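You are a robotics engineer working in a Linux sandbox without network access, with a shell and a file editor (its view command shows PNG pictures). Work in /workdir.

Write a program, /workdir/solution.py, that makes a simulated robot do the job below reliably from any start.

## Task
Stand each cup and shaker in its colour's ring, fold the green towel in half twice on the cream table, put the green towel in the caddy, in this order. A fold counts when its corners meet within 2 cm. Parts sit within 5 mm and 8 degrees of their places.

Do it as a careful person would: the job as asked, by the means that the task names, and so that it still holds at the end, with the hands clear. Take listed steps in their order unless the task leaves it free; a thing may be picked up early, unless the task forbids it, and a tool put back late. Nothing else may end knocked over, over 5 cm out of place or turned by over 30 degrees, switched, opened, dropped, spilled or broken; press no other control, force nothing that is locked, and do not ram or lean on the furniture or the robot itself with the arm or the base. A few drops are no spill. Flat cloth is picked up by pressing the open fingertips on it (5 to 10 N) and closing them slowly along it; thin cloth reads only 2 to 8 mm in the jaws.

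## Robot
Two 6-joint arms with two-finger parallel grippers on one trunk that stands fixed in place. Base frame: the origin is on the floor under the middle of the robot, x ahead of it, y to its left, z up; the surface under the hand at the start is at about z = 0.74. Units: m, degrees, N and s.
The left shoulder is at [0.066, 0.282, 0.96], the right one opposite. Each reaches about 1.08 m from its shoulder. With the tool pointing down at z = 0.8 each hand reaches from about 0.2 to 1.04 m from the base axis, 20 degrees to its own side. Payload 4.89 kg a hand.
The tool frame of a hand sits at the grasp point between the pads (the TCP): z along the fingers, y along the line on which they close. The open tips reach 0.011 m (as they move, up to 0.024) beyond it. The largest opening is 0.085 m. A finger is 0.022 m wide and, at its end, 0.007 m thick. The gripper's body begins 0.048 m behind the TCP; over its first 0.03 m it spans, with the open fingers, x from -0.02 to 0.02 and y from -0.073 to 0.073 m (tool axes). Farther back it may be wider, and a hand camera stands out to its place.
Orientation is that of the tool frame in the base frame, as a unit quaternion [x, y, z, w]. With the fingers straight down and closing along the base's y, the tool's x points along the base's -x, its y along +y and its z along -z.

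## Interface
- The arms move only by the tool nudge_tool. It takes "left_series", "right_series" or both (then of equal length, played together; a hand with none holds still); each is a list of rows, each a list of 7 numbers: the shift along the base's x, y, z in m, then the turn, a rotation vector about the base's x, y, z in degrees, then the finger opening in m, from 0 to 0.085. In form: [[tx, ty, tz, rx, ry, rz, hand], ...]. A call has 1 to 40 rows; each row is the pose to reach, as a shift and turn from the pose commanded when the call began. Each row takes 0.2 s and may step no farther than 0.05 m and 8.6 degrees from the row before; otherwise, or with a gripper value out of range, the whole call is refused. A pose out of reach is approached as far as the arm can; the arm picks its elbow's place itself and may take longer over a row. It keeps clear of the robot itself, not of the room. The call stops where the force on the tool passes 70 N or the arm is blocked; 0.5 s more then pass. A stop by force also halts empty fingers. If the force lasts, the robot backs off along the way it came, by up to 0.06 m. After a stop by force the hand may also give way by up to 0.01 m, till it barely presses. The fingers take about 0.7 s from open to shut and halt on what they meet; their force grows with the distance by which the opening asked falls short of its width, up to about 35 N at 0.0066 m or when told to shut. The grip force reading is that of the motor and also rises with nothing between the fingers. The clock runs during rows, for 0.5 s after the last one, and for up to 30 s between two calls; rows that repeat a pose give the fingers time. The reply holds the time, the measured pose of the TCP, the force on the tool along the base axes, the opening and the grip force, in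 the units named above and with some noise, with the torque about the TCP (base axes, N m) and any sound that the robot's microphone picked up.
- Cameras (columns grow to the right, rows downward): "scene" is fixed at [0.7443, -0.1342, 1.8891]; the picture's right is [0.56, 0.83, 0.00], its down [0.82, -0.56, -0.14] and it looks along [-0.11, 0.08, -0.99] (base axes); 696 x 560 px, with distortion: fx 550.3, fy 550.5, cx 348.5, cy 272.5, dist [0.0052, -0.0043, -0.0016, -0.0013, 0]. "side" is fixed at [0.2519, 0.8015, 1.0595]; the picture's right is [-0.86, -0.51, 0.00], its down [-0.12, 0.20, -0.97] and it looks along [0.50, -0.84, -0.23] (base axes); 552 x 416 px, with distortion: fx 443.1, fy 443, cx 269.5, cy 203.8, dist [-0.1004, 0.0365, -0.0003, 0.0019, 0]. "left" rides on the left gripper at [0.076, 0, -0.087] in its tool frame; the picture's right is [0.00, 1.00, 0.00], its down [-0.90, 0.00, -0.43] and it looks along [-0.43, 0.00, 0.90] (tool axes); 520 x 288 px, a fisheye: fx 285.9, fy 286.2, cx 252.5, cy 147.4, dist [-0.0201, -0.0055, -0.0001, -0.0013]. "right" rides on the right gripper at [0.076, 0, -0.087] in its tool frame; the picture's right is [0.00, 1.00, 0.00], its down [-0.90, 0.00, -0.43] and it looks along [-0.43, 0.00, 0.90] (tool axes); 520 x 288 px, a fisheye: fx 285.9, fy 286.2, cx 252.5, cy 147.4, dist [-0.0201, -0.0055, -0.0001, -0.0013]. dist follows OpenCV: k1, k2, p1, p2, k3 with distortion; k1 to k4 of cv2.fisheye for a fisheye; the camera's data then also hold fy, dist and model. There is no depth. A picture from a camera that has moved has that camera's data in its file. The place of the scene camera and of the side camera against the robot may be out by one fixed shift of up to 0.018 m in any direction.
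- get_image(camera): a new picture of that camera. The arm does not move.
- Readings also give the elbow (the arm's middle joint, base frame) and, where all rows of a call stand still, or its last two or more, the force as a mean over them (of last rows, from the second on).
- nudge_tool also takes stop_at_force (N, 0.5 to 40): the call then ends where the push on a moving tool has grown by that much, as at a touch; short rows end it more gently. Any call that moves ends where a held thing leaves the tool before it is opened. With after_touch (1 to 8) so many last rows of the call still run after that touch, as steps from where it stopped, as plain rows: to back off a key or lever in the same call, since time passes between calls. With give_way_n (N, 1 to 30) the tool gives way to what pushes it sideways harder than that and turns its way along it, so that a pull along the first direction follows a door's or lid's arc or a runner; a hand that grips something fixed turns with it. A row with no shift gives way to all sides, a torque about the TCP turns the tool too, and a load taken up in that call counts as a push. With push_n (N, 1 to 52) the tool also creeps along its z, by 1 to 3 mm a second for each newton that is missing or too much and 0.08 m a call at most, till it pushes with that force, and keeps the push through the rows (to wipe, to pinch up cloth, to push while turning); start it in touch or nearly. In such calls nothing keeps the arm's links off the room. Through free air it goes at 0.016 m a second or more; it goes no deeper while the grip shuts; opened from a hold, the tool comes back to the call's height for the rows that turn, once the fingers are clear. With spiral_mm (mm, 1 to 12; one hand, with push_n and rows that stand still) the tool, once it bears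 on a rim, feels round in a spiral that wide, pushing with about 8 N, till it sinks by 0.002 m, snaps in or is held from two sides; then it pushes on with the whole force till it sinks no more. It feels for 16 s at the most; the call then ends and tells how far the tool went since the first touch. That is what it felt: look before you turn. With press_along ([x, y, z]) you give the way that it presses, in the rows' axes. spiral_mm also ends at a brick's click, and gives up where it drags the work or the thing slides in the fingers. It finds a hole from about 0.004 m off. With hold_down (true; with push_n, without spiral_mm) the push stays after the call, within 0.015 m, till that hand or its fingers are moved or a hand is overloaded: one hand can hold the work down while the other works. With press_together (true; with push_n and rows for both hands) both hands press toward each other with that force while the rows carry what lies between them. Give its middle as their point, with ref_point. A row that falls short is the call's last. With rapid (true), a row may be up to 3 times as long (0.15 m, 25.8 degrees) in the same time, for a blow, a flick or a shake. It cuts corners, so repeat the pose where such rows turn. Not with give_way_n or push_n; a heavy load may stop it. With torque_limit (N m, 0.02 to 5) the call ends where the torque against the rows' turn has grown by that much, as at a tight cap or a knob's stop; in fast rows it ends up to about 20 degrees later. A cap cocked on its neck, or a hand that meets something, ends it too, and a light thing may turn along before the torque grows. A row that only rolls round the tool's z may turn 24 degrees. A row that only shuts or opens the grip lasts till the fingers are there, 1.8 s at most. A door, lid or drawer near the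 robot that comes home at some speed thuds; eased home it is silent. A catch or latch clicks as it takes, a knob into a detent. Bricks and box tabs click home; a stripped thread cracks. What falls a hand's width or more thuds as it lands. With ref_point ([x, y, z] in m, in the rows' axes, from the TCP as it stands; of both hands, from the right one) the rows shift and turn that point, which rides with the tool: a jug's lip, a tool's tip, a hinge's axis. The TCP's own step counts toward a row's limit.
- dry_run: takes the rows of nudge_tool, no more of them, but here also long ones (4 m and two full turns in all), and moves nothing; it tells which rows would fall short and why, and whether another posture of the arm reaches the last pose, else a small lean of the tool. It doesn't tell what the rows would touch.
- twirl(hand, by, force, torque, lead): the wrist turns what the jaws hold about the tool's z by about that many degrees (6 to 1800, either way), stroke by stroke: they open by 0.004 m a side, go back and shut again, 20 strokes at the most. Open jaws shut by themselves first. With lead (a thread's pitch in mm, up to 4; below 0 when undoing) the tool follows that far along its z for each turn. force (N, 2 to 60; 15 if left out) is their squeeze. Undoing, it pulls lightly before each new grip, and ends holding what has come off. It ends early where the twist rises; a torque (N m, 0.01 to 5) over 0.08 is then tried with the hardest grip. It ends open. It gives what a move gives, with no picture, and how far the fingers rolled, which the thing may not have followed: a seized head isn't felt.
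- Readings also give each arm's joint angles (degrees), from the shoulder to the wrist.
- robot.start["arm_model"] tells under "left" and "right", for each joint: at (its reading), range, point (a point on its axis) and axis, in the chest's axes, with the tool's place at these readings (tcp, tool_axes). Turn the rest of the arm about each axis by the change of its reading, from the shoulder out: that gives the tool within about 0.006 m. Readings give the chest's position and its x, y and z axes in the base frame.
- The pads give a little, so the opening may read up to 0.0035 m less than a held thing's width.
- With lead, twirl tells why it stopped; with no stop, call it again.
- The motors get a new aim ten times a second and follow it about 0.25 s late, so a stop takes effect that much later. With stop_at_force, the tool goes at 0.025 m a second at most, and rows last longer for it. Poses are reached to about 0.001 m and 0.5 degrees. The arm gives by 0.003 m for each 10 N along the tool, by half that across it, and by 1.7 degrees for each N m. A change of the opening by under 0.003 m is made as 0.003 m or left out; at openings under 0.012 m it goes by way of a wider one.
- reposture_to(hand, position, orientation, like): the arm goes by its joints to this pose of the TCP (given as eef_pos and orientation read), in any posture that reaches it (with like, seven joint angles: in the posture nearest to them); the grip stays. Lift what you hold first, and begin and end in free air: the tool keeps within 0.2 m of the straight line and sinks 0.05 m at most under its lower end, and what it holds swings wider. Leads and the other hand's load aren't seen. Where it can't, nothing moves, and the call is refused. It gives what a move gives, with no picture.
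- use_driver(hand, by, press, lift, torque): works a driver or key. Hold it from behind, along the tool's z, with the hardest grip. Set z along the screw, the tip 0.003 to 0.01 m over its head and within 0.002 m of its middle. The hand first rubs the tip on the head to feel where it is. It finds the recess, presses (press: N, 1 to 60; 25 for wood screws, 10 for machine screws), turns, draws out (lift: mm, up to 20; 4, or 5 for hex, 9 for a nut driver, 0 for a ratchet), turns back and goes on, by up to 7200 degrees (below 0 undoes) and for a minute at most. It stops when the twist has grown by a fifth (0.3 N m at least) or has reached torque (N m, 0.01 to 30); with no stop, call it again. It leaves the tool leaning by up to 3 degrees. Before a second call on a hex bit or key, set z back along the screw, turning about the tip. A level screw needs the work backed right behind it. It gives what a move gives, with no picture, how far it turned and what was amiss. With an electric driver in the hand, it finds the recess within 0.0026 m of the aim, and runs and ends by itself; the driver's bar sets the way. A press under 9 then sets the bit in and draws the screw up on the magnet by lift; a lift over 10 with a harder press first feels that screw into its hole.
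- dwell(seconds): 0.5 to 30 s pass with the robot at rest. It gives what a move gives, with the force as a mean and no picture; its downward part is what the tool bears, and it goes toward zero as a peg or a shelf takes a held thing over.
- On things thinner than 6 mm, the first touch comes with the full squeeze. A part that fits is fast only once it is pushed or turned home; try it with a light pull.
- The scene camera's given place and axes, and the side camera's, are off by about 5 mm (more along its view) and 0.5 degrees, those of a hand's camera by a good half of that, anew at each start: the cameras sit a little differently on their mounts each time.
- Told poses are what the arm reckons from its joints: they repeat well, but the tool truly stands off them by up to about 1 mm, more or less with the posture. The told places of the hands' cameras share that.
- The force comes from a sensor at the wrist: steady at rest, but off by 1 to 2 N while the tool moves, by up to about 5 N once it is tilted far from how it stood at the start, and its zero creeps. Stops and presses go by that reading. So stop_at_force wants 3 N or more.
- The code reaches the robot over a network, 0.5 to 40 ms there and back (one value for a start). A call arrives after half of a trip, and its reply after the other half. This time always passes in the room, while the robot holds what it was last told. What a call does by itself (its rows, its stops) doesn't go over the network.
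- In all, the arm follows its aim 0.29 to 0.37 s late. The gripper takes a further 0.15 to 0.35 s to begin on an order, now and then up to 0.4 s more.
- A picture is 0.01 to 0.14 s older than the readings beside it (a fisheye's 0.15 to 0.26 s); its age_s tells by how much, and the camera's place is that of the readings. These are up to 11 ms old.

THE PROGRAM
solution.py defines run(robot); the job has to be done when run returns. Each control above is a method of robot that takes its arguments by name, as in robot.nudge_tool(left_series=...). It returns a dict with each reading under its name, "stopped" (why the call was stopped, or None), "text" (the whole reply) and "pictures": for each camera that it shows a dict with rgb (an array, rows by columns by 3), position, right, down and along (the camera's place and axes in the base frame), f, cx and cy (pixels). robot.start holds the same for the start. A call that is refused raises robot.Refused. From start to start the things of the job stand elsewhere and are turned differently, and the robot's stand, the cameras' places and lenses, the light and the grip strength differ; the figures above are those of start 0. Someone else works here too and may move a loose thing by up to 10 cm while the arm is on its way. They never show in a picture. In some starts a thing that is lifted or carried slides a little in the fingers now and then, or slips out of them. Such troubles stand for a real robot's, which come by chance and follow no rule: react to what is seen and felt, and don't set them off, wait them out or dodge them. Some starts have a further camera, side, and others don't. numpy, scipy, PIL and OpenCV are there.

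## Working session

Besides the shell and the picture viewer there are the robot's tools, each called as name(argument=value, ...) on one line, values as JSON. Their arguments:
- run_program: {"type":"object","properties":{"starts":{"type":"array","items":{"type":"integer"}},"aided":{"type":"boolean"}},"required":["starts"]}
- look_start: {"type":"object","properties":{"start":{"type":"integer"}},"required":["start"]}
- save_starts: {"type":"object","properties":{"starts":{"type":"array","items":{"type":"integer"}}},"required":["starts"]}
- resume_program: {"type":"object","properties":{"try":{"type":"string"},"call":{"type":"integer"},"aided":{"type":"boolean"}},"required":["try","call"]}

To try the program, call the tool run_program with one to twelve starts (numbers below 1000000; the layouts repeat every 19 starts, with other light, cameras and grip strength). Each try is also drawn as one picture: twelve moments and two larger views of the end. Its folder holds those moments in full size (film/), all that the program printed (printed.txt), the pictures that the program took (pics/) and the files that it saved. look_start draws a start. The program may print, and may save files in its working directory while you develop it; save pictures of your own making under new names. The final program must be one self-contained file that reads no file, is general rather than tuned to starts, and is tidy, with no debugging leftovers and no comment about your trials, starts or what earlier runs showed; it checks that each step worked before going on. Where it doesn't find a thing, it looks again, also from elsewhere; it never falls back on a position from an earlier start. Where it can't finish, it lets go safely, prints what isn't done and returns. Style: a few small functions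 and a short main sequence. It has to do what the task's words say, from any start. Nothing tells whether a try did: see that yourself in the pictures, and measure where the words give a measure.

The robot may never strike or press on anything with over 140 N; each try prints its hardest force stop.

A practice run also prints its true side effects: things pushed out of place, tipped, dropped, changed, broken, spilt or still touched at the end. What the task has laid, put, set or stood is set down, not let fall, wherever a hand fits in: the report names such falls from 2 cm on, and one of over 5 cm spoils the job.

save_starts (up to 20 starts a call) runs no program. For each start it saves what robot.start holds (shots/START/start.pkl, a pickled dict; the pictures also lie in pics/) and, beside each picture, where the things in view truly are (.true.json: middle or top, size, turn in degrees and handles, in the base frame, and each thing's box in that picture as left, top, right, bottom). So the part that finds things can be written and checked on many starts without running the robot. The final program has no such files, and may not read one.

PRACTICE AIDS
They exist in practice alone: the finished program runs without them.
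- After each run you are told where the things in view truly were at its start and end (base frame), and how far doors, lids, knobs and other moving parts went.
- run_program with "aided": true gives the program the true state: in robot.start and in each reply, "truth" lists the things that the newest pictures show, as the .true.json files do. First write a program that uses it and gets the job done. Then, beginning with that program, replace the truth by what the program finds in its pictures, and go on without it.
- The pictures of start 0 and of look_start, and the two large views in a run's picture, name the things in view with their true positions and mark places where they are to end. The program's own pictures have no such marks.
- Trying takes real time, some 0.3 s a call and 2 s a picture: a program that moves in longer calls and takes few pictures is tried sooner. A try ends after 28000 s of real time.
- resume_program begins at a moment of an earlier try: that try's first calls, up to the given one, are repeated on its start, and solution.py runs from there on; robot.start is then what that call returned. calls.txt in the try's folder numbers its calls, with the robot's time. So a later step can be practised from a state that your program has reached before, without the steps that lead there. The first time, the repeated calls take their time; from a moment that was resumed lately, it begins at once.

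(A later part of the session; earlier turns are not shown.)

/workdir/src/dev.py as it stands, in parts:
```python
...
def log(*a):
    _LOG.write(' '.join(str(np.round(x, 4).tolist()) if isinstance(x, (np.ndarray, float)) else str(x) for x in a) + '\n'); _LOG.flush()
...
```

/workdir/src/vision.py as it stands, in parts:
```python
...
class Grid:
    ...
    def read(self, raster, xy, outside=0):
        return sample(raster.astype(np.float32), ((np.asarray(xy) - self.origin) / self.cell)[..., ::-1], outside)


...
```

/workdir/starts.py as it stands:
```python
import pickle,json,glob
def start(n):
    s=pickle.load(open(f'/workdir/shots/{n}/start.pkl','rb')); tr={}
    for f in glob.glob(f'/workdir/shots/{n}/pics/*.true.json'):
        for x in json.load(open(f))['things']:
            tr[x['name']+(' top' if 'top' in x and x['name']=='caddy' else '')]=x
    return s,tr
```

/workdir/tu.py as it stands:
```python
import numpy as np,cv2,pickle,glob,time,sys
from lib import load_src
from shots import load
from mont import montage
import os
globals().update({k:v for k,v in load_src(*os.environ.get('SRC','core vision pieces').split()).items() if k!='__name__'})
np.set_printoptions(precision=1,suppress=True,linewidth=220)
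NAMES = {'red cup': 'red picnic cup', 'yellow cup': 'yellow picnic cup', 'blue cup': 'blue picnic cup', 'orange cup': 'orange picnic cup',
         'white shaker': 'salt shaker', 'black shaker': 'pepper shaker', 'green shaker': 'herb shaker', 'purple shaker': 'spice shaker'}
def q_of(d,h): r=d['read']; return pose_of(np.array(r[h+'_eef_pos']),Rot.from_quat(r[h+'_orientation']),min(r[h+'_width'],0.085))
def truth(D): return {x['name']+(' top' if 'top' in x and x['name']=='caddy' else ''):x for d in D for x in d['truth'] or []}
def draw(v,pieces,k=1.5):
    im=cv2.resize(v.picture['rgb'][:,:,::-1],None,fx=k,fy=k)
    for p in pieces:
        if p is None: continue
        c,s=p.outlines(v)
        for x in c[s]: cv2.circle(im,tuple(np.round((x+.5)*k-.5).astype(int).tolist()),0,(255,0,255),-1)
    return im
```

run_program(starts=[1,2,6,7,8,9,12,15], aided=true)

```text
start 1: the program ran to its end; ended at 350 s after 198 calls; force stops 1, the hardest at 70 N; side effects: none; picture: runs/013_start1/film.png
truly, at the start (base frame, m): red picnic cup middle [0.777, 0.386, 0.783], turned -91.0 degrees; yellow picnic cup middle [0.607, 0.389, 0.783], turned -91.0 degrees; blue picnic cup middle [0.862, 0.384, 0.783], turned -91.0 degrees; orange picnic cup middle [0.698, 0.363, 0.783], turned 80.0 degrees; salt shaker middle [0.691, 0.303, 0.784], turned -91.0 degrees; pepper shaker middle [0.864, 0.27, 0.784], turned -142.0 degrees; herb shaker middle [0.632, 0.297, 0.784], turned -155.0 degrees; spice shaker middle [0.796, 0.312, 0.784], turned 156.0 degrees; green towel middle [0.699, -0.051, 0.763], its own corners [[0.741, 0.027, 0.741], [0.79, -0.123, 0.742], [0.714, -0.108, 0.81], [0.62, 0.071, 0.742]], 24% lying open; cream table top [0.639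, -0.039, 0.74], turned 90.0 degrees; caddy top [0.642, -0.429, 0.746], turned -90.0 degrees; cup board middle [0.734, 0.347, 0.744], turned -91.0 degrees; caddy middle [0.704, -0.429, 0.758], turned -90.0 degrees
truly, at the end (base frame, m): red picnic cup middle [0.734, 0.354, 0.783], turned -75.0 degrees; yellow picnic cup middle [0.569, 0.308, 0.783], turned -75.0 degrees; blue picnic cup middle [0.816, 0.376, 0.783], turned -75.0 degrees; orange picnic cup middle [0.663, 0.309, 0.783], turned 97.0 degrees; salt shaker middle [0.676, 0.258, 0.764], turned -94.0 degrees; pepper shaker middle [0.844, 0.263, 0.784], turned -132.0 degrees; herb shaker middle [0.619, 0.224, 0.784], turned -138.0 degrees; spice shaker middle [0.768, 0.285, 0.784], turned 170.0 degrees; green towel middle [0.664, -0.007, 0.743], its own corners [[0.506, 0.229, 0.746], [0.516, -0.241, 0.741], [0.783, -0.243, 0.761], [0.754, 0.219, 0.747]], 85% lying open; cream table top [0.639, -0.039, 0.74], turned 90.0 degrees; caddy top [0.642, -0.429, 0.746], turned -90.0 degrees; cup board middle [0.701, 0.305, 0.744], turned -76.0 degrees; caddy middle [0.704, -0.429, 0.758], turned -90.0 degrees

start 2: the program ran to its end; ended at 353 s after 221 calls; force stops 0; side effects: none; picture: runs/013_start2/film.png
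truly, at the start (base frame, m): red picnic cup middle [0.702, 0.319, 0.783], turned -93.0 degrees; yellow picnic cup middle [0.532, 0.327, 0.783], turned -93.0 degrees; blue picnic cup middle [0.773, 0.338, 0.783], turned 85.0 degrees; orange picnic cup middle [0.617, 0.323, 0.783], turned -93.0 degrees; salt shaker middle [0.582, 0.249, 0.784], turned -10.0 degrees; pepper shaker middle [0.787, 0.21, 0.784], turned 5.0 degrees; herb shaker middle [0.528, 0.242, 0.784], turned -93.0 degrees; spice shaker middle [0.721, 0.255, 0.784], turned 70.0 degrees; green towel middle [0.665, -0.093, 0.762], its own corners [[0.695, -0.024, 0.741], [0.749, -0.178, 0.744], [0.688, -0.137, 0.783], [0.649, 0.045, 0.741]], 25% lying open; cream table top [0.589, -0.139, 0.74], turned 90.0 degrees; caddy top [0.592, -0.529, 0.746], turned -90.0 degrees; cup board middle [0.658, 0.281, 0.744], turned -93.0 degrees; green outlet valve middle [0.639, 0.565, 0.757], turned -90.0 degrees; chrome valve cover middle [0.709, 0.565, 0.759], turned -90.0 degrees; orange plunger middle [0.844, 0.565, 0.797], turned -90.0 degrees; yellow ball cage middle [0.639, 0.645, 0.759], turned -90.0 degrees
truly, at the end (base frame, m): red picnic cup middle [0.702, 0.319, 0.783], turned -93.0 degrees; yellow picnic cup middle [0.532, 0.327, 0.783], turned -93.0 degrees; blue picnic cup middle [0.773, 0.338, 0.783], turned 85.0 degrees; orange picnic cup middle [0.617, 0.323, 0.783], turned -93.0 degrees; salt shaker middle [0.582, 0.249, 0.784], turned -10.0 degrees; pepper shaker middle [0.787, 0.21, 0.784], turned 5.0 degrees; herb shaker middle [0.528, 0.242, 0.784], turned -93.0 degrees; spice shaker middle [0.721, 0.255, 0.784], turned 70.0 degrees; green towel middle [0.353, -0.085, 0.745], its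 own corners [[0.534, 0.023, 0.741], [0.294, -0.348, 0.741], [0.517, -0.181, 0.741], [0.252, 0.186, 0.748]], 57% lying open; cream table top [0.589, -0.139, 0.74], turned 90.0 degrees; caddy top [0.592, -0.529, 0.746], turned -90.0 degrees; cup board middle [0.658, 0.281, 0.744], turned -93.0 degrees

start 6: the program ran to its end; ended at 360 s after 198 calls; force stops 0; side effects: none; picture: runs/013_start6/film.png
truly, at the start (base frame, m): red picnic cup middle [0.752, 0.282, 0.783], turned 172.0 degrees; yellow picnic cup middle [0.597, 0.222, 0.783], turned -82.0 degrees; blue picnic cup middle [0.849, 0.259, 0.783], turned -82.0 degrees; orange picnic cup middle [0.681, 0.234, 0.783], turned -82.0 degrees; salt shaker middle [0.72, 0.123, 0.784], turned 34.0 degrees; pepper shaker middle [0.877, 0.199, 0.784], turned 68.0 degrees; herb shaker middle [0.78, 0.209, 0.784], turned -1.0 degrees; spice shaker middle [0.812, 0.161, 0.784], turned -55.0 degrees; green towel middle [0.725, -0.101, 0.762], its own corners [[0.782, -0.037, 0.741], [0.8, -0.18, 0.745], [0.739, -0.14, 0.799], [0.705, 0.039, 0.741]], 24% lying open; cream table top [0.639, -0.189, 0.74], turned 90.0 degrees; caddy top [0.642, -0.579, 0.746], turned -90.0 degrees; caddy middle [0.704, -0.579, 0.758], turned -90.0 degrees
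truly, at the end (base frame, m): red picnic cup middle [0.752, 0.282, 0.783], turned 172.0 degrees; yellow picnic cup middle [0.597, 0.222, 0.783], turned -82.0 degrees; blue picnic cup middle [0.849, 0.259, 0.783], turned -82.0 degrees; orange picnic cup middle [0.681, 0.234, 0.783], turned -82.0 degrees; salt shaker middle [0.726, 0.131, 0.784], turned 28.0 degrees; pepper shaker middle [0.877, 0.199, 0.784], turned 68.0 degrees; herb shaker middle [0.78, 0.209, 0.784], turned -1.0 degrees; spice shaker middle [0.812, 0.161, 0.784], turned -55.0 degrees; green towel middle [0.476, -0.151, 0.743], its own corners [[0.312, 0.082, 0.747], [0.351, -0.377, 0.75], [0.643, -0.388, 0.745], [0.608, 0.082, 0.741]], 92% lying open; cream table top [0.639, -0.189, 0.74], turned 90.0 degrees; caddy top [0.642, -0.579, 0.746], turned -90.0 degrees; cup board middle [0.729, 0.201, 0.744], turned -82.0 degrees

start 7: the program ran to its end; ended at 383 s after 237 calls; force stops 0; side effects: none; picture: runs/013_start7/film.png
truly, at the start (base frame, m): red picnic cup middle [0.701, 0.466, 0.783], turned 30.0 degrees; yellow picnic cup middle [0.526, 0.441, 0.783], turned -90.0 degrees; blue picnic cup middle [0.831, 0.431, 0.781], turned 49.0 degrees; orange picnic cup middle [0.612, 0.495, 0.78], turned -111.0 degrees; salt shaker middle [0.686, 0.332, 0.784], turned -58.0 degrees; pepper shaker middle [0.775, 0.266, 0.756], turned 180.0 degrees; herb shaker middle [0.544, 0.374, 0.784], turned -179.0 degrees; spice shaker middle [0.694, 0.39, 0.784], turned -166.0 degrees; green towel middle [0.692, 0.011, 0.76], its own corners [[0.713, 0.078, 0.746], [0.797, -0.039, 0.744], [0.724, -0.025, 0.786], [0.614, 0.132, 0.741]], 26% lying open; cream table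 top [0.589, 0.011, 0.74], turned 90.0 degrees; caddy top [0.592, -0.379, 0.746], turned -90.0 degrees; cup board middle [0.654, 0.401, 0.744], turned -90.0 degrees; caddy middle [0.654, -0.379, 0.758], turned -90.0 degrees
truly, at the end (base frame, m): red picnic cup middle [0.701, 0.466, 0.783], turned 30.0 degrees; yellow picnic cup middle [0.526, 0.441, 0.783], turned -90.0 degrees; blue picnic cup middle [0.831, 0.431, 0.781], turned 49.0 degrees; orange picnic cup middle [0.612, 0.495, 0.78], turned -111.0 degrees; salt shaker middle [0.686, 0.332, 0.784], turned -58.0 degrees; pepper shaker middle [0.775, 0.266, 0.756], turned 180.0 degrees; herb shaker middle [0.544, 0.374, 0.784], turned -179.0 degrees; spice shaker middle [0.694, 0.39, 0.784], turned -166.0 degrees; green towel middle [0.351, 0.089, 0.743], its own corners [[0.31, 0.374, 0.742], [0.528, -0.024, 0.748], [0.272, -0.2, 0.741], [0.485, 0.178, 0.741]], 57% lying open; cream table top [0.589, 0.011, 0.74], turned 90.0 degrees; caddy top [0.592, -0.379, 0.746], turned -90.0 degrees; cup board middle [0.654, 0.401, 0.744], turned -90.0 degrees; caddy middle [0.654, -0.379, 0.758], turned -90.0 degrees

start 8: the program ran to its end; ended at 319 s after 187 calls; force stops 0; side effects: none; picture: runs/013_start8/film.png
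truly, at the start (base frame, m): red picnic cup middle [0.793, 0.394, 0.783], turned -7.0 degrees; yellow picnic cup middle [0.574, 0.413, 0.783], turned -13.0 degrees; blue picnic cup middle [0.868, 0.376, 0.783], turned -178.0 degrees; orange picnic cup middle [0.665, 0.443, 0.781], turned 66.0 degrees; salt shaker middle [0.627, 0.296, 0.784], turned 58.0 degrees; pepper shaker middle [0.831, 0.306, 0.784], turned -90.0 degrees; herb shaker middle [0.576, 0.306, 0.784], turned -90.0 degrees; spice shaker middle [0.759, 0.219, 0.756], turned -1.0 degrees; green towel middle [0.685, -0.034, 0.762], its own corners [[0.723, 0.029, 0.747], [0.756, -0.122, 0.742], [0.687, -0.1, 0.801], [0.649, 0.121, 0.741]], 24% lying open; cream table top [0.639, -0.039, 0.74], turned 90.0 degrees; caddy top [0.642, -0.429, 0.746], turned -90.0 degrees; cup board middle [0.704, 0.351, 0.744], turned -90.0 degrees; caddy middle [0.704, -0.429, 0.758], turned -90.0 degrees
truly, at the end (base frame, m): red picnic cup middle [0.793, 0.394, 0.783], turned -7.0 degrees; yellow picnic cup middle [0.574, 0.413, 0.783], turned -13.0 degrees; blue picnic cup middle [0.868, 0.376, 0.783], turned -178.0 degrees; orange picnic cup middle [0.665, 0.443, 0.781], turned 66.0 degrees; salt shaker middle [0.627, 0.296, 0.784], turned 60.0 degrees; pepper shaker middle [0.831, 0.306, 0.784], turned -90.0 degrees; herb shaker middle [0.576, 0.306, 0.784], turned -90.0 degrees; spice shaker middle [0.773, 0.232, 0.756], turned -3.0 degrees; green towel middle [0.68, -0.406, 0.768], its own corners [[0.735, -0.348, 0.787], [0.72, -0.283, 0.758], [0.639, -0.281, 0.757], [0.692, -0.401, 0.772]], 21% lying open; cream table top [0.639, -0.039, 0.74], turned 90.0 degrees; caddy top [0.642, -0.429, 0.746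], turned -90.0 degrees; caddy middle [0.704, -0.429, 0.758], turned -90.0 degrees; cup board middle [0.704, 0.351, 0.744], turned -90.0 degrees; green outlet valve middle [0.689, 0.665, 0.757], turned -90.0 degrees

start 9: the program ran to its end; ended at 345 s after 189 calls; force stops 0; side effects: none; picture: runs/013_start9/film.png
truly, at the start (base frame, m): red picnic cup middle [0.695, 0.433, 0.783], turned -87.0 degrees; yellow picnic cup middle [0.525, 0.425, 0.783], turned -87.0 degrees; blue picnic cup middle [0.829, 0.475, 0.781], turned 171.0 degrees; orange picnic cup middle [0.603, 0.463, 0.783], turned -147.0 degrees; salt shaker middle [0.583, 0.34, 0.784], turned 91.0 degrees; pepper shaker middle [0.805, 0.372, 0.784], turned -115.0 degrees; herb shaker middle [0.529, 0.34, 0.784], turned -87.0 degrees; spice shaker middle [0.666, 0.344, 0.784], turned 165.0 degrees; green towel middle [0.657, 0.007, 0.762], its own corners [[0.661, 0.093, 0.741], [0.773, -0.023, 0.744], [0.706, -0.024, 0.791], [0.544, 0.117, 0.741]], 25% lying open; cream table top [0.589, 0.011, 0.74], turned 90.0 degrees; caddy top [0.592, -0.379, 0.746], turned -90.0 degrees; cup board middle [0.655, 0.391, 0.744], turned -87.0 degrees; green outlet valve middle [0.639, 0.715, 0.757], turned -90.0 degrees; chrome valve cover middle [0.709, 0.715, 0.759], turned -90.0 degrees
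truly, at the end (base frame, m): red picnic cup middle [0.695, 0.433, 0.783], turned -87.0 degrees; yellow picnic cup middle [0.525, 0.425, 0.783], turned -87.0 degrees; blue picnic cup middle [0.829, 0.475, 0.781], turned 171.0 degrees; orange picnic cup middle [0.603, 0.463, 0.783], turned -147.0 degrees; salt shaker middle [0.583, 0.34, 0.784], turned 91.0 degrees; pepper shaker middle [0.805, 0.372, 0.784], turned -115.0 degrees; herb shaker middle [0.529, 0.34, 0.784], turned -87.0 degrees; spice shaker middle [0.666, 0.344, 0.784], turned 165.0 degrees; green towel middle [0.586, 0.014, 0.743], its own corners [[0.675, 0.246, 0.742], [0.641, -0.187, 0.754], [0.424, -0.22, 0.741], [0.443, 0.25, 0.741]], 83% lying open; cream table top [0.589, 0.011, 0.74], turned 90.0 degrees; caddy top [0.592, -0.379, 0.746], turned -90.0 degrees; cup board middle [0.655, 0.391, 0.744], turned -87.0 degrees; caddy middle [0.654, -0.379, 0.758], turned -90.0 degrees

start 12: the program ran to its end; ended at 340 s after 185 calls; force stops 0; side effects: none; picture: runs/013_start12/film.png
truly, at the start (base frame, m): red picnic cup middle [0.8, 0.398, 0.78], turned -50.0 degrees; yellow picnic cup middle [0.628, 0.36, 0.783], turned 76.0 degrees; blue picnic cup middle [0.881, 0.341, 0.783], turned -90.0 degrees; orange picnic cup middle [0.711, 0.341, 0.783], turned -90.0 degrees; salt shaker middle [0.68, 0.251, 0.784], turned -15.0 degrees; pepper shaker middle [0.975, 0.248, 0.756], turned -94.0 degrees; herb shaker middle [0.746, 0.168, 0.756], turned 1.0 degrees; spice shaker middle [0.809, 0.238, 0.784], turned -72.0 degrees; green towel middle [0.794, -0.071, 0.762], its own corners [[0.839, -0.006, 0.751], [0.891, -0.137, 0.744], [0.8, -0.131, 0.821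], [0.712, 0.065, 0.741]], 27% lying open; cream table top [0.689, -0.089, 0.74], turned 90.0 degrees; caddy top [0.692, -0.479, 0.746], turned -90.0 degrees; cup board middle [0.754, 0.301, 0.744], turned -90.0 degrees; green outlet valve middle [0.739, 0.615, 0.757], turned -90.0 degrees
truly, at the end (base frame, m): red picnic cup middle [0.8, 0.398, 0.78], turned -50.0 degrees; yellow picnic cup middle [0.628, 0.36, 0.783], turned 76.0 degrees; blue picnic cup middle [0.881, 0.341, 0.783], turned -90.0 degrees; orange picnic cup middle [0.711, 0.341, 0.783], turned -90.0 degrees; salt shaker middle [0.68, 0.251, 0.784], turned -15.0 degrees; pepper shaker middle [0.975, 0.248, 0.756], turned -94.0 degrees; herb shaker middle [0.528, 0.159, 0.756], turned -177.0 degrees; spice shaker middle [0.807, 0.235, 0.784], turned -75.0 degrees; green towel middle [0.701, -0.064, 0.743], its own corners [[0.775, 0.173, 0.744], [0.772, -0.27, 0.742], [0.565, -0.312, 0.741], [0.543, 0.156, 0.762]], 82% lying open; cream table top [0.689, -0.089, 0.74], turned 90.0 degrees; caddy top [0.692, -0.479, 0.746], turned -90.0 degrees; cup board middle [0.754, 0.301, 0.744], turned -90.0 degrees; caddy middle [0.754, -0.479, 0.758], turned -90.0 degrees

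start 15: the program ran to its end; ended at 418 s after 234 calls; force stops 1, the hardest at 78 N; side effects: none; picture: runs/013_start15/film.png
truly, at the start (base frame, m): red picnic cup middle [0.696, 0.241, 0.783], turned -90.0 degrees; yellow picnic cup middle [0.526, 0.241, 0.783], turned -90.0 degrees; blue picnic cup middle [0.786, 0.279, 0.783], turned -106.0 degrees; orange picnic cup middle [0.611, 0.241, 0.783], turned -90.0 degrees; salt shaker middle [0.584, 0.143, 0.784], turned -25.0 degrees; pepper shaker middle [0.877, 0.181, 0.756], turned -89.0 degrees; herb shaker middle [0.681, 0.18, 0.784], turned -6.0 degrees; spice shaker middle [0.7, 0.061, 0.756], turned 0.0 degrees; green towel middle [0.642, -0.162, 0.763], its own corners [[0.692, -0.101, 0.741], [0.713, -0.262, 0.744], [0.642, -0.201, 0.808], [0.671, -0.01, 0.741]], 26% lying open; cream table top [0.589, -0.189, 0.74], turned 90.0 degrees; caddy top [0.592, -0.579, 0.746], turned -90.0 degrees; cup board middle [0.654, 0.201, 0.744], turned -90.0 degrees; caddy middle [0.654, -0.579, 0.758], turned -90.0 degrees
truly, at the end (base frame, m): red picnic cup middle [0.701, 0.179, 0.783], turned -90.0 degrees; yellow picnic cup middle [0.533, 0.181, 0.783], turned -91.0 degrees; blue picnic cup middle [0.787, 0.279, 0.775], turned -115.0 degrees; orange picnic cup middle [0.623, 0.204, 0.783], turned -98.0 degrees; salt shaker middle [0.598, 0.124, 0.764], turned -21.0 degrees; pepper shaker middle [0.877, 0.181, 0.756], turned -89.0 degrees; herb shaker middle [0.686, 0.115, 0.784], turned -6.0 degrees; spice shaker middle [0.76, 0.002, 0.756], turned 153.0 degrees; green towel middle [0.361, -0.123, 0.744], its own corners [[0.331, -0.393, 0.758], [0.456, 0.034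, 0.744], [0.339, 0.153, 0.741], [0.553, -0.254, 0.741]], 58% lying open; cream table top [0.589, -0.189, 0.74], turned 90.0 degrees; caddy top [0.592, -0.579, 0.746], turned -90.0 degrees; cup board middle [0.66, 0.14, 0.744], turned -92.0 degrees
```

```bash
cd /workdir; cat > sumlog.py <<'E'
import sys,glob,re
for run in sorted(glob.glob('runs/'+sys.argv[1])):
    out=[]
    for l in open(run+'/log.txt'):
        l=l.strip()
        if l.startswith('=='):
            if '/' not in l: out.append('<'+l[3:].replace('T ','')+'>')
            elif l.split()[1].endswith('lay_by_diagonal'): out.append('diag')
        elif l.startswith('=>') and 'pinch_a' not in l: out.append(l[3:].split(' ',1)[1])
        elif l.startswith(('MISHAP','FOLD','WIDTH','STOW')): out.append(l.replace('the towel ',''))
        elif l.startswith('STATE'): out.append(l[6:].replace('area ','a').replace('edge ','e').replace('off ','').replace('.0,','').replace('.0]',']'))
        elif 'left the tool' in l: out.append('slip'+l.split()[0]+re.search(r'\((\w)',l).group(1))
        elif 'limit' in l or 'blocked' in l: out.append('FORCE'+l.split()[0])
    print(run[5:],' '.join(out), re.findall(r'real=\d+',open(run+'/log.txt').read())[-1])
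E
python3 sumlog.py '013*'; HALF=0.3 python3 tw.py 9 213 "len(cams)>1 and n>9 and s in (1,6,8,9,12)" '013*'
```

```text
013_start1 a0.23 e0.00 [223 174 219 147] diag 0.573 a0.56 e1.02 [124 204 364 61] <D> a0.89 e1.12 [49 18 28 38] <Bsame> FORCE#66 a1.02 e1.13 [4 9 16 20] <Csame> a0.98 e1.13 [10 15 7 8] <Aflip> a0.84 e1.05 [50 51 41 68] <Bflip> a0.82 e1.14 [54 32 31 46] <Csame> a0.98 e1.14 [3 6 8 12] <Asame> a0.99 e1.12 [3 15 7 20] <Bflip> a0.79 e1.06 [60 55 38 67] <Cflip> real=1192
013_start12 a0.25 e0.00 [235 172 213 136] diag 0.577 a0.57 e1.01 [124 204 366 61] <D> a0.88 e1.14 [59 18 28 47] <Asame> a1.00 e1.13 [16 16 17 45] <Bsame> a0.97 e1.08 [10 29 2 20] <Cflip> a0.99 e1.14 [9 8 21 32] <Aflip> a0.84 e1.08 [46 58 43 56] <Bsame> a0.92 e1.07 [2 17 21 29] <Csame> a1.00 e1.11 [6 10 5 16] <Aflip> real=1141
013_start15 a0.26 e0.00 [252 166 223 163] diag 0.503 0.526 a0.56 e0.99 [314 76 124 133] <D> a0.73 e0.97 [43 45 50 34] <Aflip> a0.69 e0.98 [59 71 65 62] <Bflip> a0.79 e1.10 [27 36 39 41] <Csame> a1.00 e1.11 [16 14 9 10] <Asame> a0.91 e1.08 [18 9 25 30] <Bflip> FORCE#156 MISHAP was not caught diag 0.493 0.508 a0.58 e1.01 [3 262 168 101] <D> MISHAP was not caught real=1473
013_start2 a0.24 e0.00 [247 173 232 169] diag 0.572 a0.56 e1.05 [120 202 344 51] <D> MISHAP was not caught a0.56 e1.06 [120 202 344 51] <D> MISHAP was not caught a0.56 e1.05 [120 202 344 51] <D> MISHAP was not caught a0.56 e1.05 [120 202 344 51] <D> MISHAP was not caught a0.56 e1.03 [120 202 344 51] <D> MISHAP was not caught a0.56 e1.03 [120 202 344 51] <D> MISHAP was not caught a0.56 e1.04 [120 202 344 51] <D> MISHAP was not caught a0.56 e1.05 [120 202 344 51] <D> MISHAP was not caught real=654
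013_start6 a0.23 e0.00 [239 180 231 161] diag 0.576 a0.59 e1.04 [122 198 353 57] <D> MISHAP was not caught diag 0.494 0.525 a0.54 e0.94 [190 133 51 356] <D> a0.84 e1.15 [75 23 27 63] <Aflip> a0.85 e1.04 [71 21 17 84] <Bflip> a0.79 e1.14 [46 49 37 46] <Csame> a0.98 e1.08 [7 15 5 13] <Asame> real=1254
013_start7 a0.25 e0.00 [248 176 232 155] diag 0.476 0.492 0.496 a0.33 e0.75 [184 141 209 132] <D> a0.53 e0.76 [110 224 264 66] <D> a0.51 e0.89 [235 78 101 213] <D> a0.50 e0.94 [229 59 114 187] <D> a0.75 e1.06 [45 107 88 69] <Bflip> MISHAP was not caught diag 0.406 0.554 a0.58 e1.09 [175 119 40 320] <D> MISHAP was not caught real=1461
013_start8 a0.24 e0.00 [239 173 214 145] diag 0.524 a0.66 e0.84 [82 155 259 41] <Csame> a0.62 e0.96 [72 176 263 33] <Asame> a0.37 e0.83 [195 180 147 52] <D> a1.01 e1.14 [8 7 10 13] <Bflip> a0.84 e1.13 [56 43 38 44] <Cflip> a1.01 e1.12 [5 7 6 8] <fold1> WIDTHS 0.0027 0.0027 FOLD1 [0.008, -0.003] [0.02, 0.007] <fold2> WIDTHS 0.0031 0.002 FOLD2 [[0.0025, -0.0037], [0.0045, -0.0078], [0.0075, -0.0118], [-0.0145, 0.0232]] <stow> WIDTHS 0.0024 STOW [[0.0385, -0.0197], [0.0235, 0.0453], [-0.0575, 0.0473], [-0.0045, -0.0727]] real=1187
013_start9 a0.25 e0.00 [236 171 226 144] slip#13l diag 0.561 a0.57 e1.07 [126 201 350 37] <D> a0.84 e0.98 [77 31 19 79] <Asame> a0.83 e1.11 [84 30 28 73] <Bsame> a0.82 e1.05 [74 25 27 63] <Cflip> a1.01 e1.11 [13 24 4 11] <Aflip> a0.86 e1.09 [41 54 37 67] <Bsame> a1.00 e1.14 [15 21 1 7] <Csame> a0.96 e1.09 [6 13 7 16] <Aflip> real=1046
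40
```

View /workdir/v/o.png

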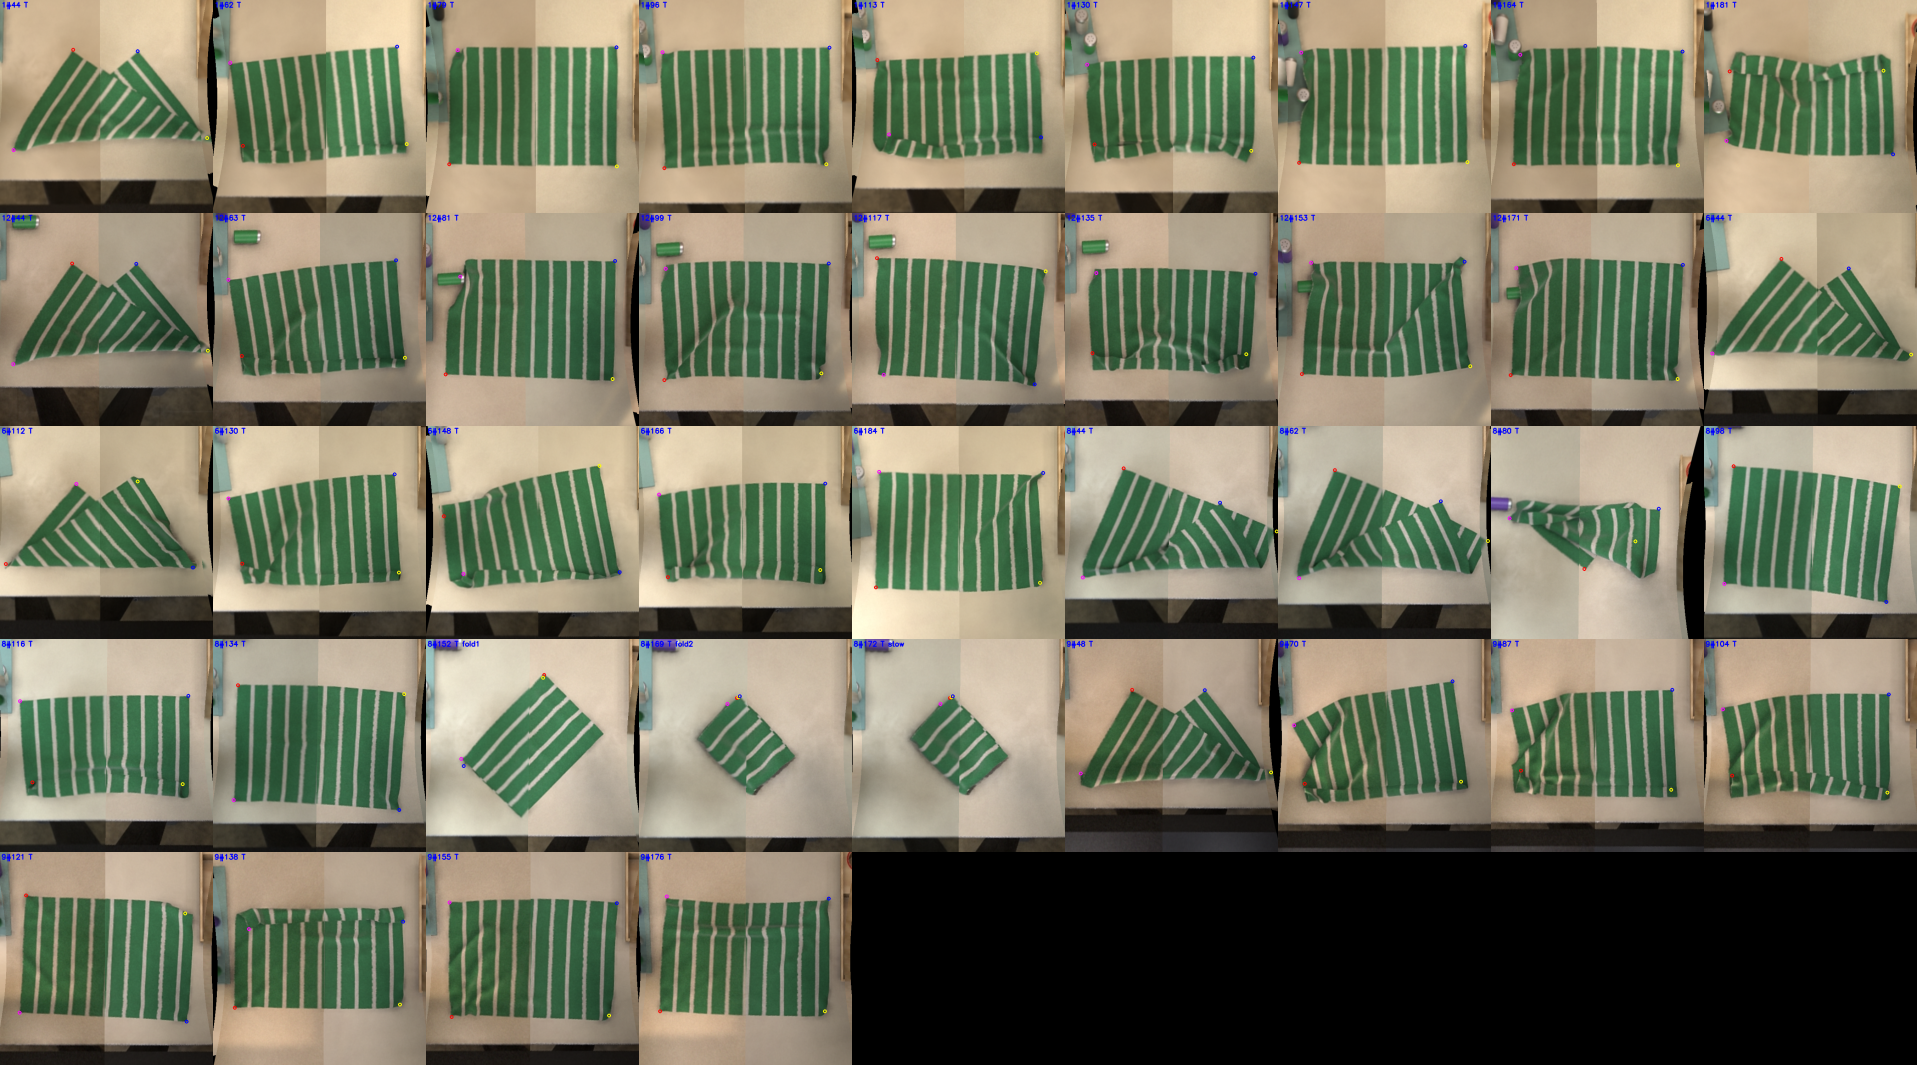

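```bash
cd /workdir && ls && wc -l src/*.py && cat src/core.py src/move.py src/room.py
```

```text
build.sh
calib011.pkl
claim
head.py
lib.py
mont.py
pics
runs
shots
shots.py
solution.py
src
start0
starts.py
sumlog.py
t_col.py
t_dbg.py
t_dims.py
t_edge.py
t_fake.py
t_find.py
t_fing.py
t_m.py
t_plan.py
t_ring.py
t_start.py
t_table.py
truth.txt
tu.py
tw.py
v
   74 src/cloth.py
  240 src/core.py
   58 src/dev.py
   46 src/exp1.py
   60 src/exp2.py
  100 src/exp3.py
   44 src/exp4.py
   41 src/exp5.py
   41 src/exp6.py
   60 src/exp7.py
   43 src/move.py
  188 src/pieces.py
   37 src/plan.py
   20 src/room.py
  179 src/towel.py
  236 src/vision.py
 1467 total
"""Stands the cups and shakers in their rings, folds the towel twice and lays it in the caddy."""
from copy import copy
from dataclasses import dataclass, replace

import cv2
import numpy as np
from scipy import ndimage
from scipy.optimize import least_squares, linear_sum_assignment
from scipy.spatial import cKDTree
from scipy.spatial.transform import Rotation as Rot

HANDS = ("left", "right")
SIDE = {"left": 1.0, "right": -1.0}
OTHER = {"left": "right", "right": "left"}
UP = np.array([0.0, 0.0, 1.0])
TABLE_Z = 0.74
TABLE_HALF = np.array([0.4, 0.6])
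FULL_OPEN = 0.085


class Failed(Exception):
    """A step did not work and cannot be repaired."""


class Mishap(Exception):
    """A step did not work and can be begun again."""


def norm(v):
    return np.linalg.norm(v, axis=-1)


def unit(v):
    v = np.asarray(v, float)
    return v / np.maximum(norm(v), 1e-12)[..., None]


def dot(a, b):
    return (a * b).sum(axis=-1)


def heading(degrees):
    return np.stack([np.cos(np.radians(degrees)), np.sin(np.radians(degrees))], axis=-1)


def bearing(v):
    return np.degrees(np.arctan2(np.asarray(v)[..., 1], np.asarray(v)[..., 0]))


def wrap(degrees, period=360.0):
    return (degrees + period / 2) % period - period / 2


def across(v):
    return np.stack([-v[..., 1], v[..., 0]], axis=-1)


def turned(xy, degrees):
    xy, (c, s) = np.asarray(xy, float), heading(degrees)
    return c * xy + s * across(xy)


def at_height(xy, z):
    xy = np.asarray(xy, float)[..., :2]
    return np.concatenate([xy, np.broadcast_to(z, xy.shape[:-1])[..., None]], axis=-1)


# ---------------------------------------------------------------- arms
# A pose is [x, y, z, lean_x, lean_y, yaw, opening]: the tool hangs straight down, is turned by
# yaw about the vertical, and then its wrist leans toward (lean_x, lean_y) by that many degrees.

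DOWN = Rot.from_quat([0, 1, 0, 0])


def pose(xy, z, yaw=0.0, opening=FULL_OPEN, lean=(0.0, 0.0)):
    return np.array([xy[0], xy[1], z, lean[0], lean[1], yaw, opening], float)


def leaning(lean):
    return Rot.from_rotvec(at_height(across(lean), 0.0), degrees=True)


def rotation(q):
    return leaning(q[..., 3:5]) * Rot.from_rotvec(q[..., 5:6] * UP, degrees=True) * DOWN


def pose_of(position, turn, opening, near_yaw=0.0):
    back = -turn.apply(UP)
    lean = unit(back[..., :2]) * np.degrees(np.arccos(np.clip(back[..., 2:], -1, 1)))
    yaw = near_yaw + wrap(bearing((leaning(-lean) * turn).apply([-1, 0, 0])) - near_yaw)
    return np.concatenate([position, lean, np.stack(np.broadcast_arrays(yaw, opening), axis=-1)], axis=-1)


def shifted(q, by):
    q = q.copy()
    q[..., :np.shape(by)[-1]] += by
    return q


def raised(q, by):
    return shifted(q, np.multiply.outer(by, UP))


def opened(q, opening):
    q = q.copy()
    q[..., 6] = opening
    return q


def tip_reach(opening):
    """How far the fingertips stand beyond the TCP."""
    return np.sqrt(0.0575 ** 2 - (opening / 2 - 0.0055) ** 2) - 0.033


class Rig:
    """Moves both arms through lists of poses and keeps track of where they were sent."""

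    def __init__(self, robot):
        self.robot = robot
        self.reply = robot.start
        self.at = {h: pose((0, 0), 0, opening=min(robot.start[h + "_width"], FULL_OPEN)) for h in HANDS}
        self.at = {h: self.measured(h) for h in HANDS}

    def measured(self, hand):
        turn = Rot.from_quat(self.reply[hand + "_orientation"])
        return pose_of(self.reply[hand + "_eef_pos"], turn, self.at[hand][6], self.at[hand][5])

    def width(self, hand):
        return self.reply[hand + "_width"]

    def force(self, hand):
        return np.array(self.reply.get(hand + "_mean force", self.reply[hand + "_force"]))

    def move(self, paths, step=0.048, hold=0, **options):
        """Plays {hand: [poses]} together; returns why it ended early, or None."""
        hands = list(paths)
        last, rows = np.array([self.at[h] for h in hands]), []
        for i in range(max(len(path) for path in paths.values())):
            goal = np.array([paths[h][min(i, len(paths[h]) - 1)] for h in hands])
            d = goal - last
            n = max(norm(d[:, :3]).max() / step, np.hypot(norm(d[:, 3:5]), 1.3 * d[:, 5]).max() / 8.3, 1)
            n = int(np.ceil(n - 1e-6))
            rows += [last + d * k / n for k in range(1, n + 1)]
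            last = goal
        rows += rows[-1:] * hold
        while rows:
            swing = [abs(row - rows[0])[:, 3:6].sum(axis=1).max() for row in rows[:40]]
            count = next((i for i, s in enumerate(swing) if s > 160), len(swing))
            stop = self.play(hands, np.array(rows[:count]), options)
            if stop:
                return stop
            rows = rows[count:]
        return None

    def play(self, hands, rows, options):
        series = {}
        for i, h in enumerate(hands):
            turns = (rotation(rows[:, i]) * rotation(self.at[h]).inv()).as_rotvec(degrees=True)
            series[h + "_series"] = np.column_stack(
                [rows[:, i, :3] - self.at[h][:3], turns, np.clip(rows[:, i, 6], 0, FULL_OPEN)]).tolist()
        try:
            self.reply = self.robot.nudge_tool(**series, **options)
        except self.robot.Refused as refusal:
            return f"refused: {refusal}"
        stop = self.reply["stopped"]
        for i, h in enumerate(hands):
            self.at[h] = rows[np.argmin(norm(rows[:, i, :3] - self.reply[h + "_eef_pos"])) if stop else -1, i].copy()
            self.at[h][6] = rows[-1, i, 6]
            real = self.measured(h)
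            off = norm(real[:3] - self.at[h][:3])
            if off > 0.008 or (rotation(real) * rotation(self.at[h]).inv()).magnitude() > 0.07:
                stop = stop or "fell short"
            if stop or (off > 0.0007 and norm(self.force(h)) < 3):
                self.at[h] = real
        return stop

    def go(self, hand, *path, **options):
        return self.move({hand: path}, **options)

    def grip(self, hands, opening):
        self.move({h: [opened(self.at[h], opening)] for h in hands})

    def pictures(self, *cameras):
        self.reply = self.robot.dwell(seconds=0.5)
        return [self.robot.get_image(camera=camera)["pictures"][camera] for camera in cameras]


def hand_spheres(opening):
    """Spheres (x, y, z, radius in the tool frame) that enclose fingers, palm, camera and wrist."""
    half, tip = opening / 2, tip_reach(opening)
    finger = [(x, half + r, tip - back, r) for x in (-0.007, 0.007)
              for back, r in ((0.004, 0.004), (0.016, 0.005), (0.03, 0.007))]
    finger += [(0, half + 0.013, tip - 0.046, 0.015), (0, 0.03 + 0.55 * half, -0.068, 0.021)]
    body = [(0, 0, -0.09, 0.04), (0, 0, -0.14, 0.042), (0, 0, -0.19, 0.046), (0, 0, -0.255, 0.06),
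            (0.082, 0, -0.1, 0.027), (0.05, 0, -0.12, 0.025)]
    return np.array(finger + [(x, -y, z, r) for x, y, z, r in finger] + body)


def shoulder(hand):
    return np.array([0.06, SIDE[hand] * 0.42, 0.96])


def arm_shape(hand, poses):
    """For each pose: the spheres of hand and wrist, their radii, the reach left and the last joint's angle."""
    axes = rotation(poses).as_matrix()
    wrist = poses[:, :3] - 0.242 * axes[:, :, 2]
    out = (wrist - shoulder(hand))[:, :2]
    swing = bearing(out) + SIDE[hand] * np.degrees(np.arcsin(np.minimum(0.134 / norm(out), 1)))
    lateral = at_height(across(heading(swing)), 0.0)
    ahead = unit(np.cross(axes[:, :, 2], lateral))
    knee = wrist - 0.1 * ahead
    forearm = knee + SIDE[hand] * 0.127 * lateral
    local = hand_spheres(poses[0, 6])
    centres = np.concatenate([poses[:, None, :3] + np.einsum("nij,kj->nki", axes, local[:, :3]),
                              np.stack([knee, forearm, forearm + SIDE[hand] * 0.02 * lateral], axis=1)], axis=1)
    roll = np.degrees(np.arccos(np.clip(-dot(axes[:, :, 0], ahead), -1, 1)))
    return (centres, np.append(local[:, 3], [0.06, 0.06, 0.05]), 0.817 - norm(forearm - shoulder(hand)),
            np.maximum(roll, abs(poses[:, 5] - swing)))


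IMPOSSIBLE = 10.0


def risk(hand, poses, table, clouds=()):
    """A cost for each pose: 0 with room to spare all round, IMPOSSIBLE or more where it cannot be taken."""
    centres, radii, reach, roll = arm_shape(hand, poses)
    x, y, z = np.moveaxis(centres - at_height(table, TABLE_Z), -1, 0)
    walls = (np.minimum(TABLE_HALF[0] - x, y + TABLE_HALF[1]) - radii).min(axis=1)
    floor = (z - radii - 0.08 * (y > TABLE_HALF[1])).min(axis=1)
    margins = [(walls - 0.005) / 0.06, floor / 0.004, (reach - 0.004) / 0.035, (168 - roll) / 20]
    for tree, wanted in clouds:
        margins.append((tree.query(centres, distance_upper_bound=0.1)[0] - radii).min(axis=1) / wanted)
    lack = np.clip(1 - np.array(margins), 0, 5)
    return (lack ** 2).sum(axis=0) + IMPOSSIBLE * (lack > 1).any(axis=0)


def facing(hand, xy):
    """The yaw at which the last joint of that arm is in the middle of its range."""
    out = np.asarray(xy)[..., :2] - shoulder(hand)[:2]
    return bearing(out) + SIDE[hand] * np.degrees(np.arcsin(np.minimum(0.134 / norm(out), 1)))


# ---------------------------------------------------------------- getting about

TRAVEL_Z = 0.905


def over(q):
    return raised(q, np.maximum(TRAVEL_Z - q[..., 2], 0))


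def route(start, goal, table):
    """Up, away from the walls, across and down."""
    def inside(q):
        xy = np.minimum(np.maximum(q[:2], table + (-1, 0.19 - TABLE_HALF[1])), table + (TABLE_HALF[0] - 0.17, 1))
        return shifted(q, xy - q[:2])
    if abs(goal[5] - start[5]) < 10 and norm(goal[:2] - start[:2]) < 0.05:
        return [goal]
    return [over(start), inside(over(start)), inside(over(goal)), over(goal), goal]


LEANS = np.array([(0, 0)] + [tilt * heading(a) for tilt in range(5, 70, 5) for a in range(0, 360, 15)])


def eased(hand, q, table, clouds=()):
    """The pose with as much more lean as the arm needs to reach it and to keep off the walls."""
    poses = np.tile(q, (len(LEANS), 1))
    poses[:, 3:5] += LEANS
    return poses[np.argmin(risk(hand, poses, table, clouds) + 0.012 * norm(LEANS) + IMPOSSIBLE * (norm(poses[:, 3:5]) > 66))]


def rest_pose(hand, table):
    return pose((0.42, table[1] + {"left": 0.48, "right": -0.32}[hand]), 1.0)


def view_pose(hand, target, distance, yaw, table):
    """A safe pose from which the hand's camera has the target in the clear part of its picture."""
    leans = [(0, 0)] + [tilt * heading(a) for tilt in (10, 20, 30, 40) for a in range(0, 360, 30)]
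    poses = np.array([pose(target, 0, yaw, FULL_OPEN, lean) for lean in leans])
    poses[:, :3] = target + rotation(poses).apply([0.15 * distance - 0.01, 0, -distance])
    poses[:, 5] = facing(hand, target) + np.clip(wrap(yaw - facing(hand, target)), -145, 145)
    cost = risk(hand, poses, table) + 0.01 * norm(poses[:, 3:5])
    return poses[np.argmin(cost)] if cost.min() < IMPOSSIBLE else None


class Room(Rig):
    """The robot with its cameras calibrated, and what is known about the things on the table."""

    def __init__(self, robot):
        super().__init__(robot)
        pictures = robot.start["pictures"]
        self.table = find_table(pictures["scene"])
        self.white = table_colours(pictures, self.table)
        self.mount = {h: find_mount([pictures[h]], [self.measured(h)]) for h in HANDS}

    def look(self, *cameras):
        views = []
        for camera, picture in zip(cameras, self.pictures(*cameras)):
            hands = {h: opened(self.measured(h), min(self.width(h), FULL_OPEN)) for h in HANDS}
            if camera in HANDS:
                picture = mounted(picture, hands[camera], self.mount[camera])
            views.append(View(picture, self.white[camera], hands.values()))
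        return views
```

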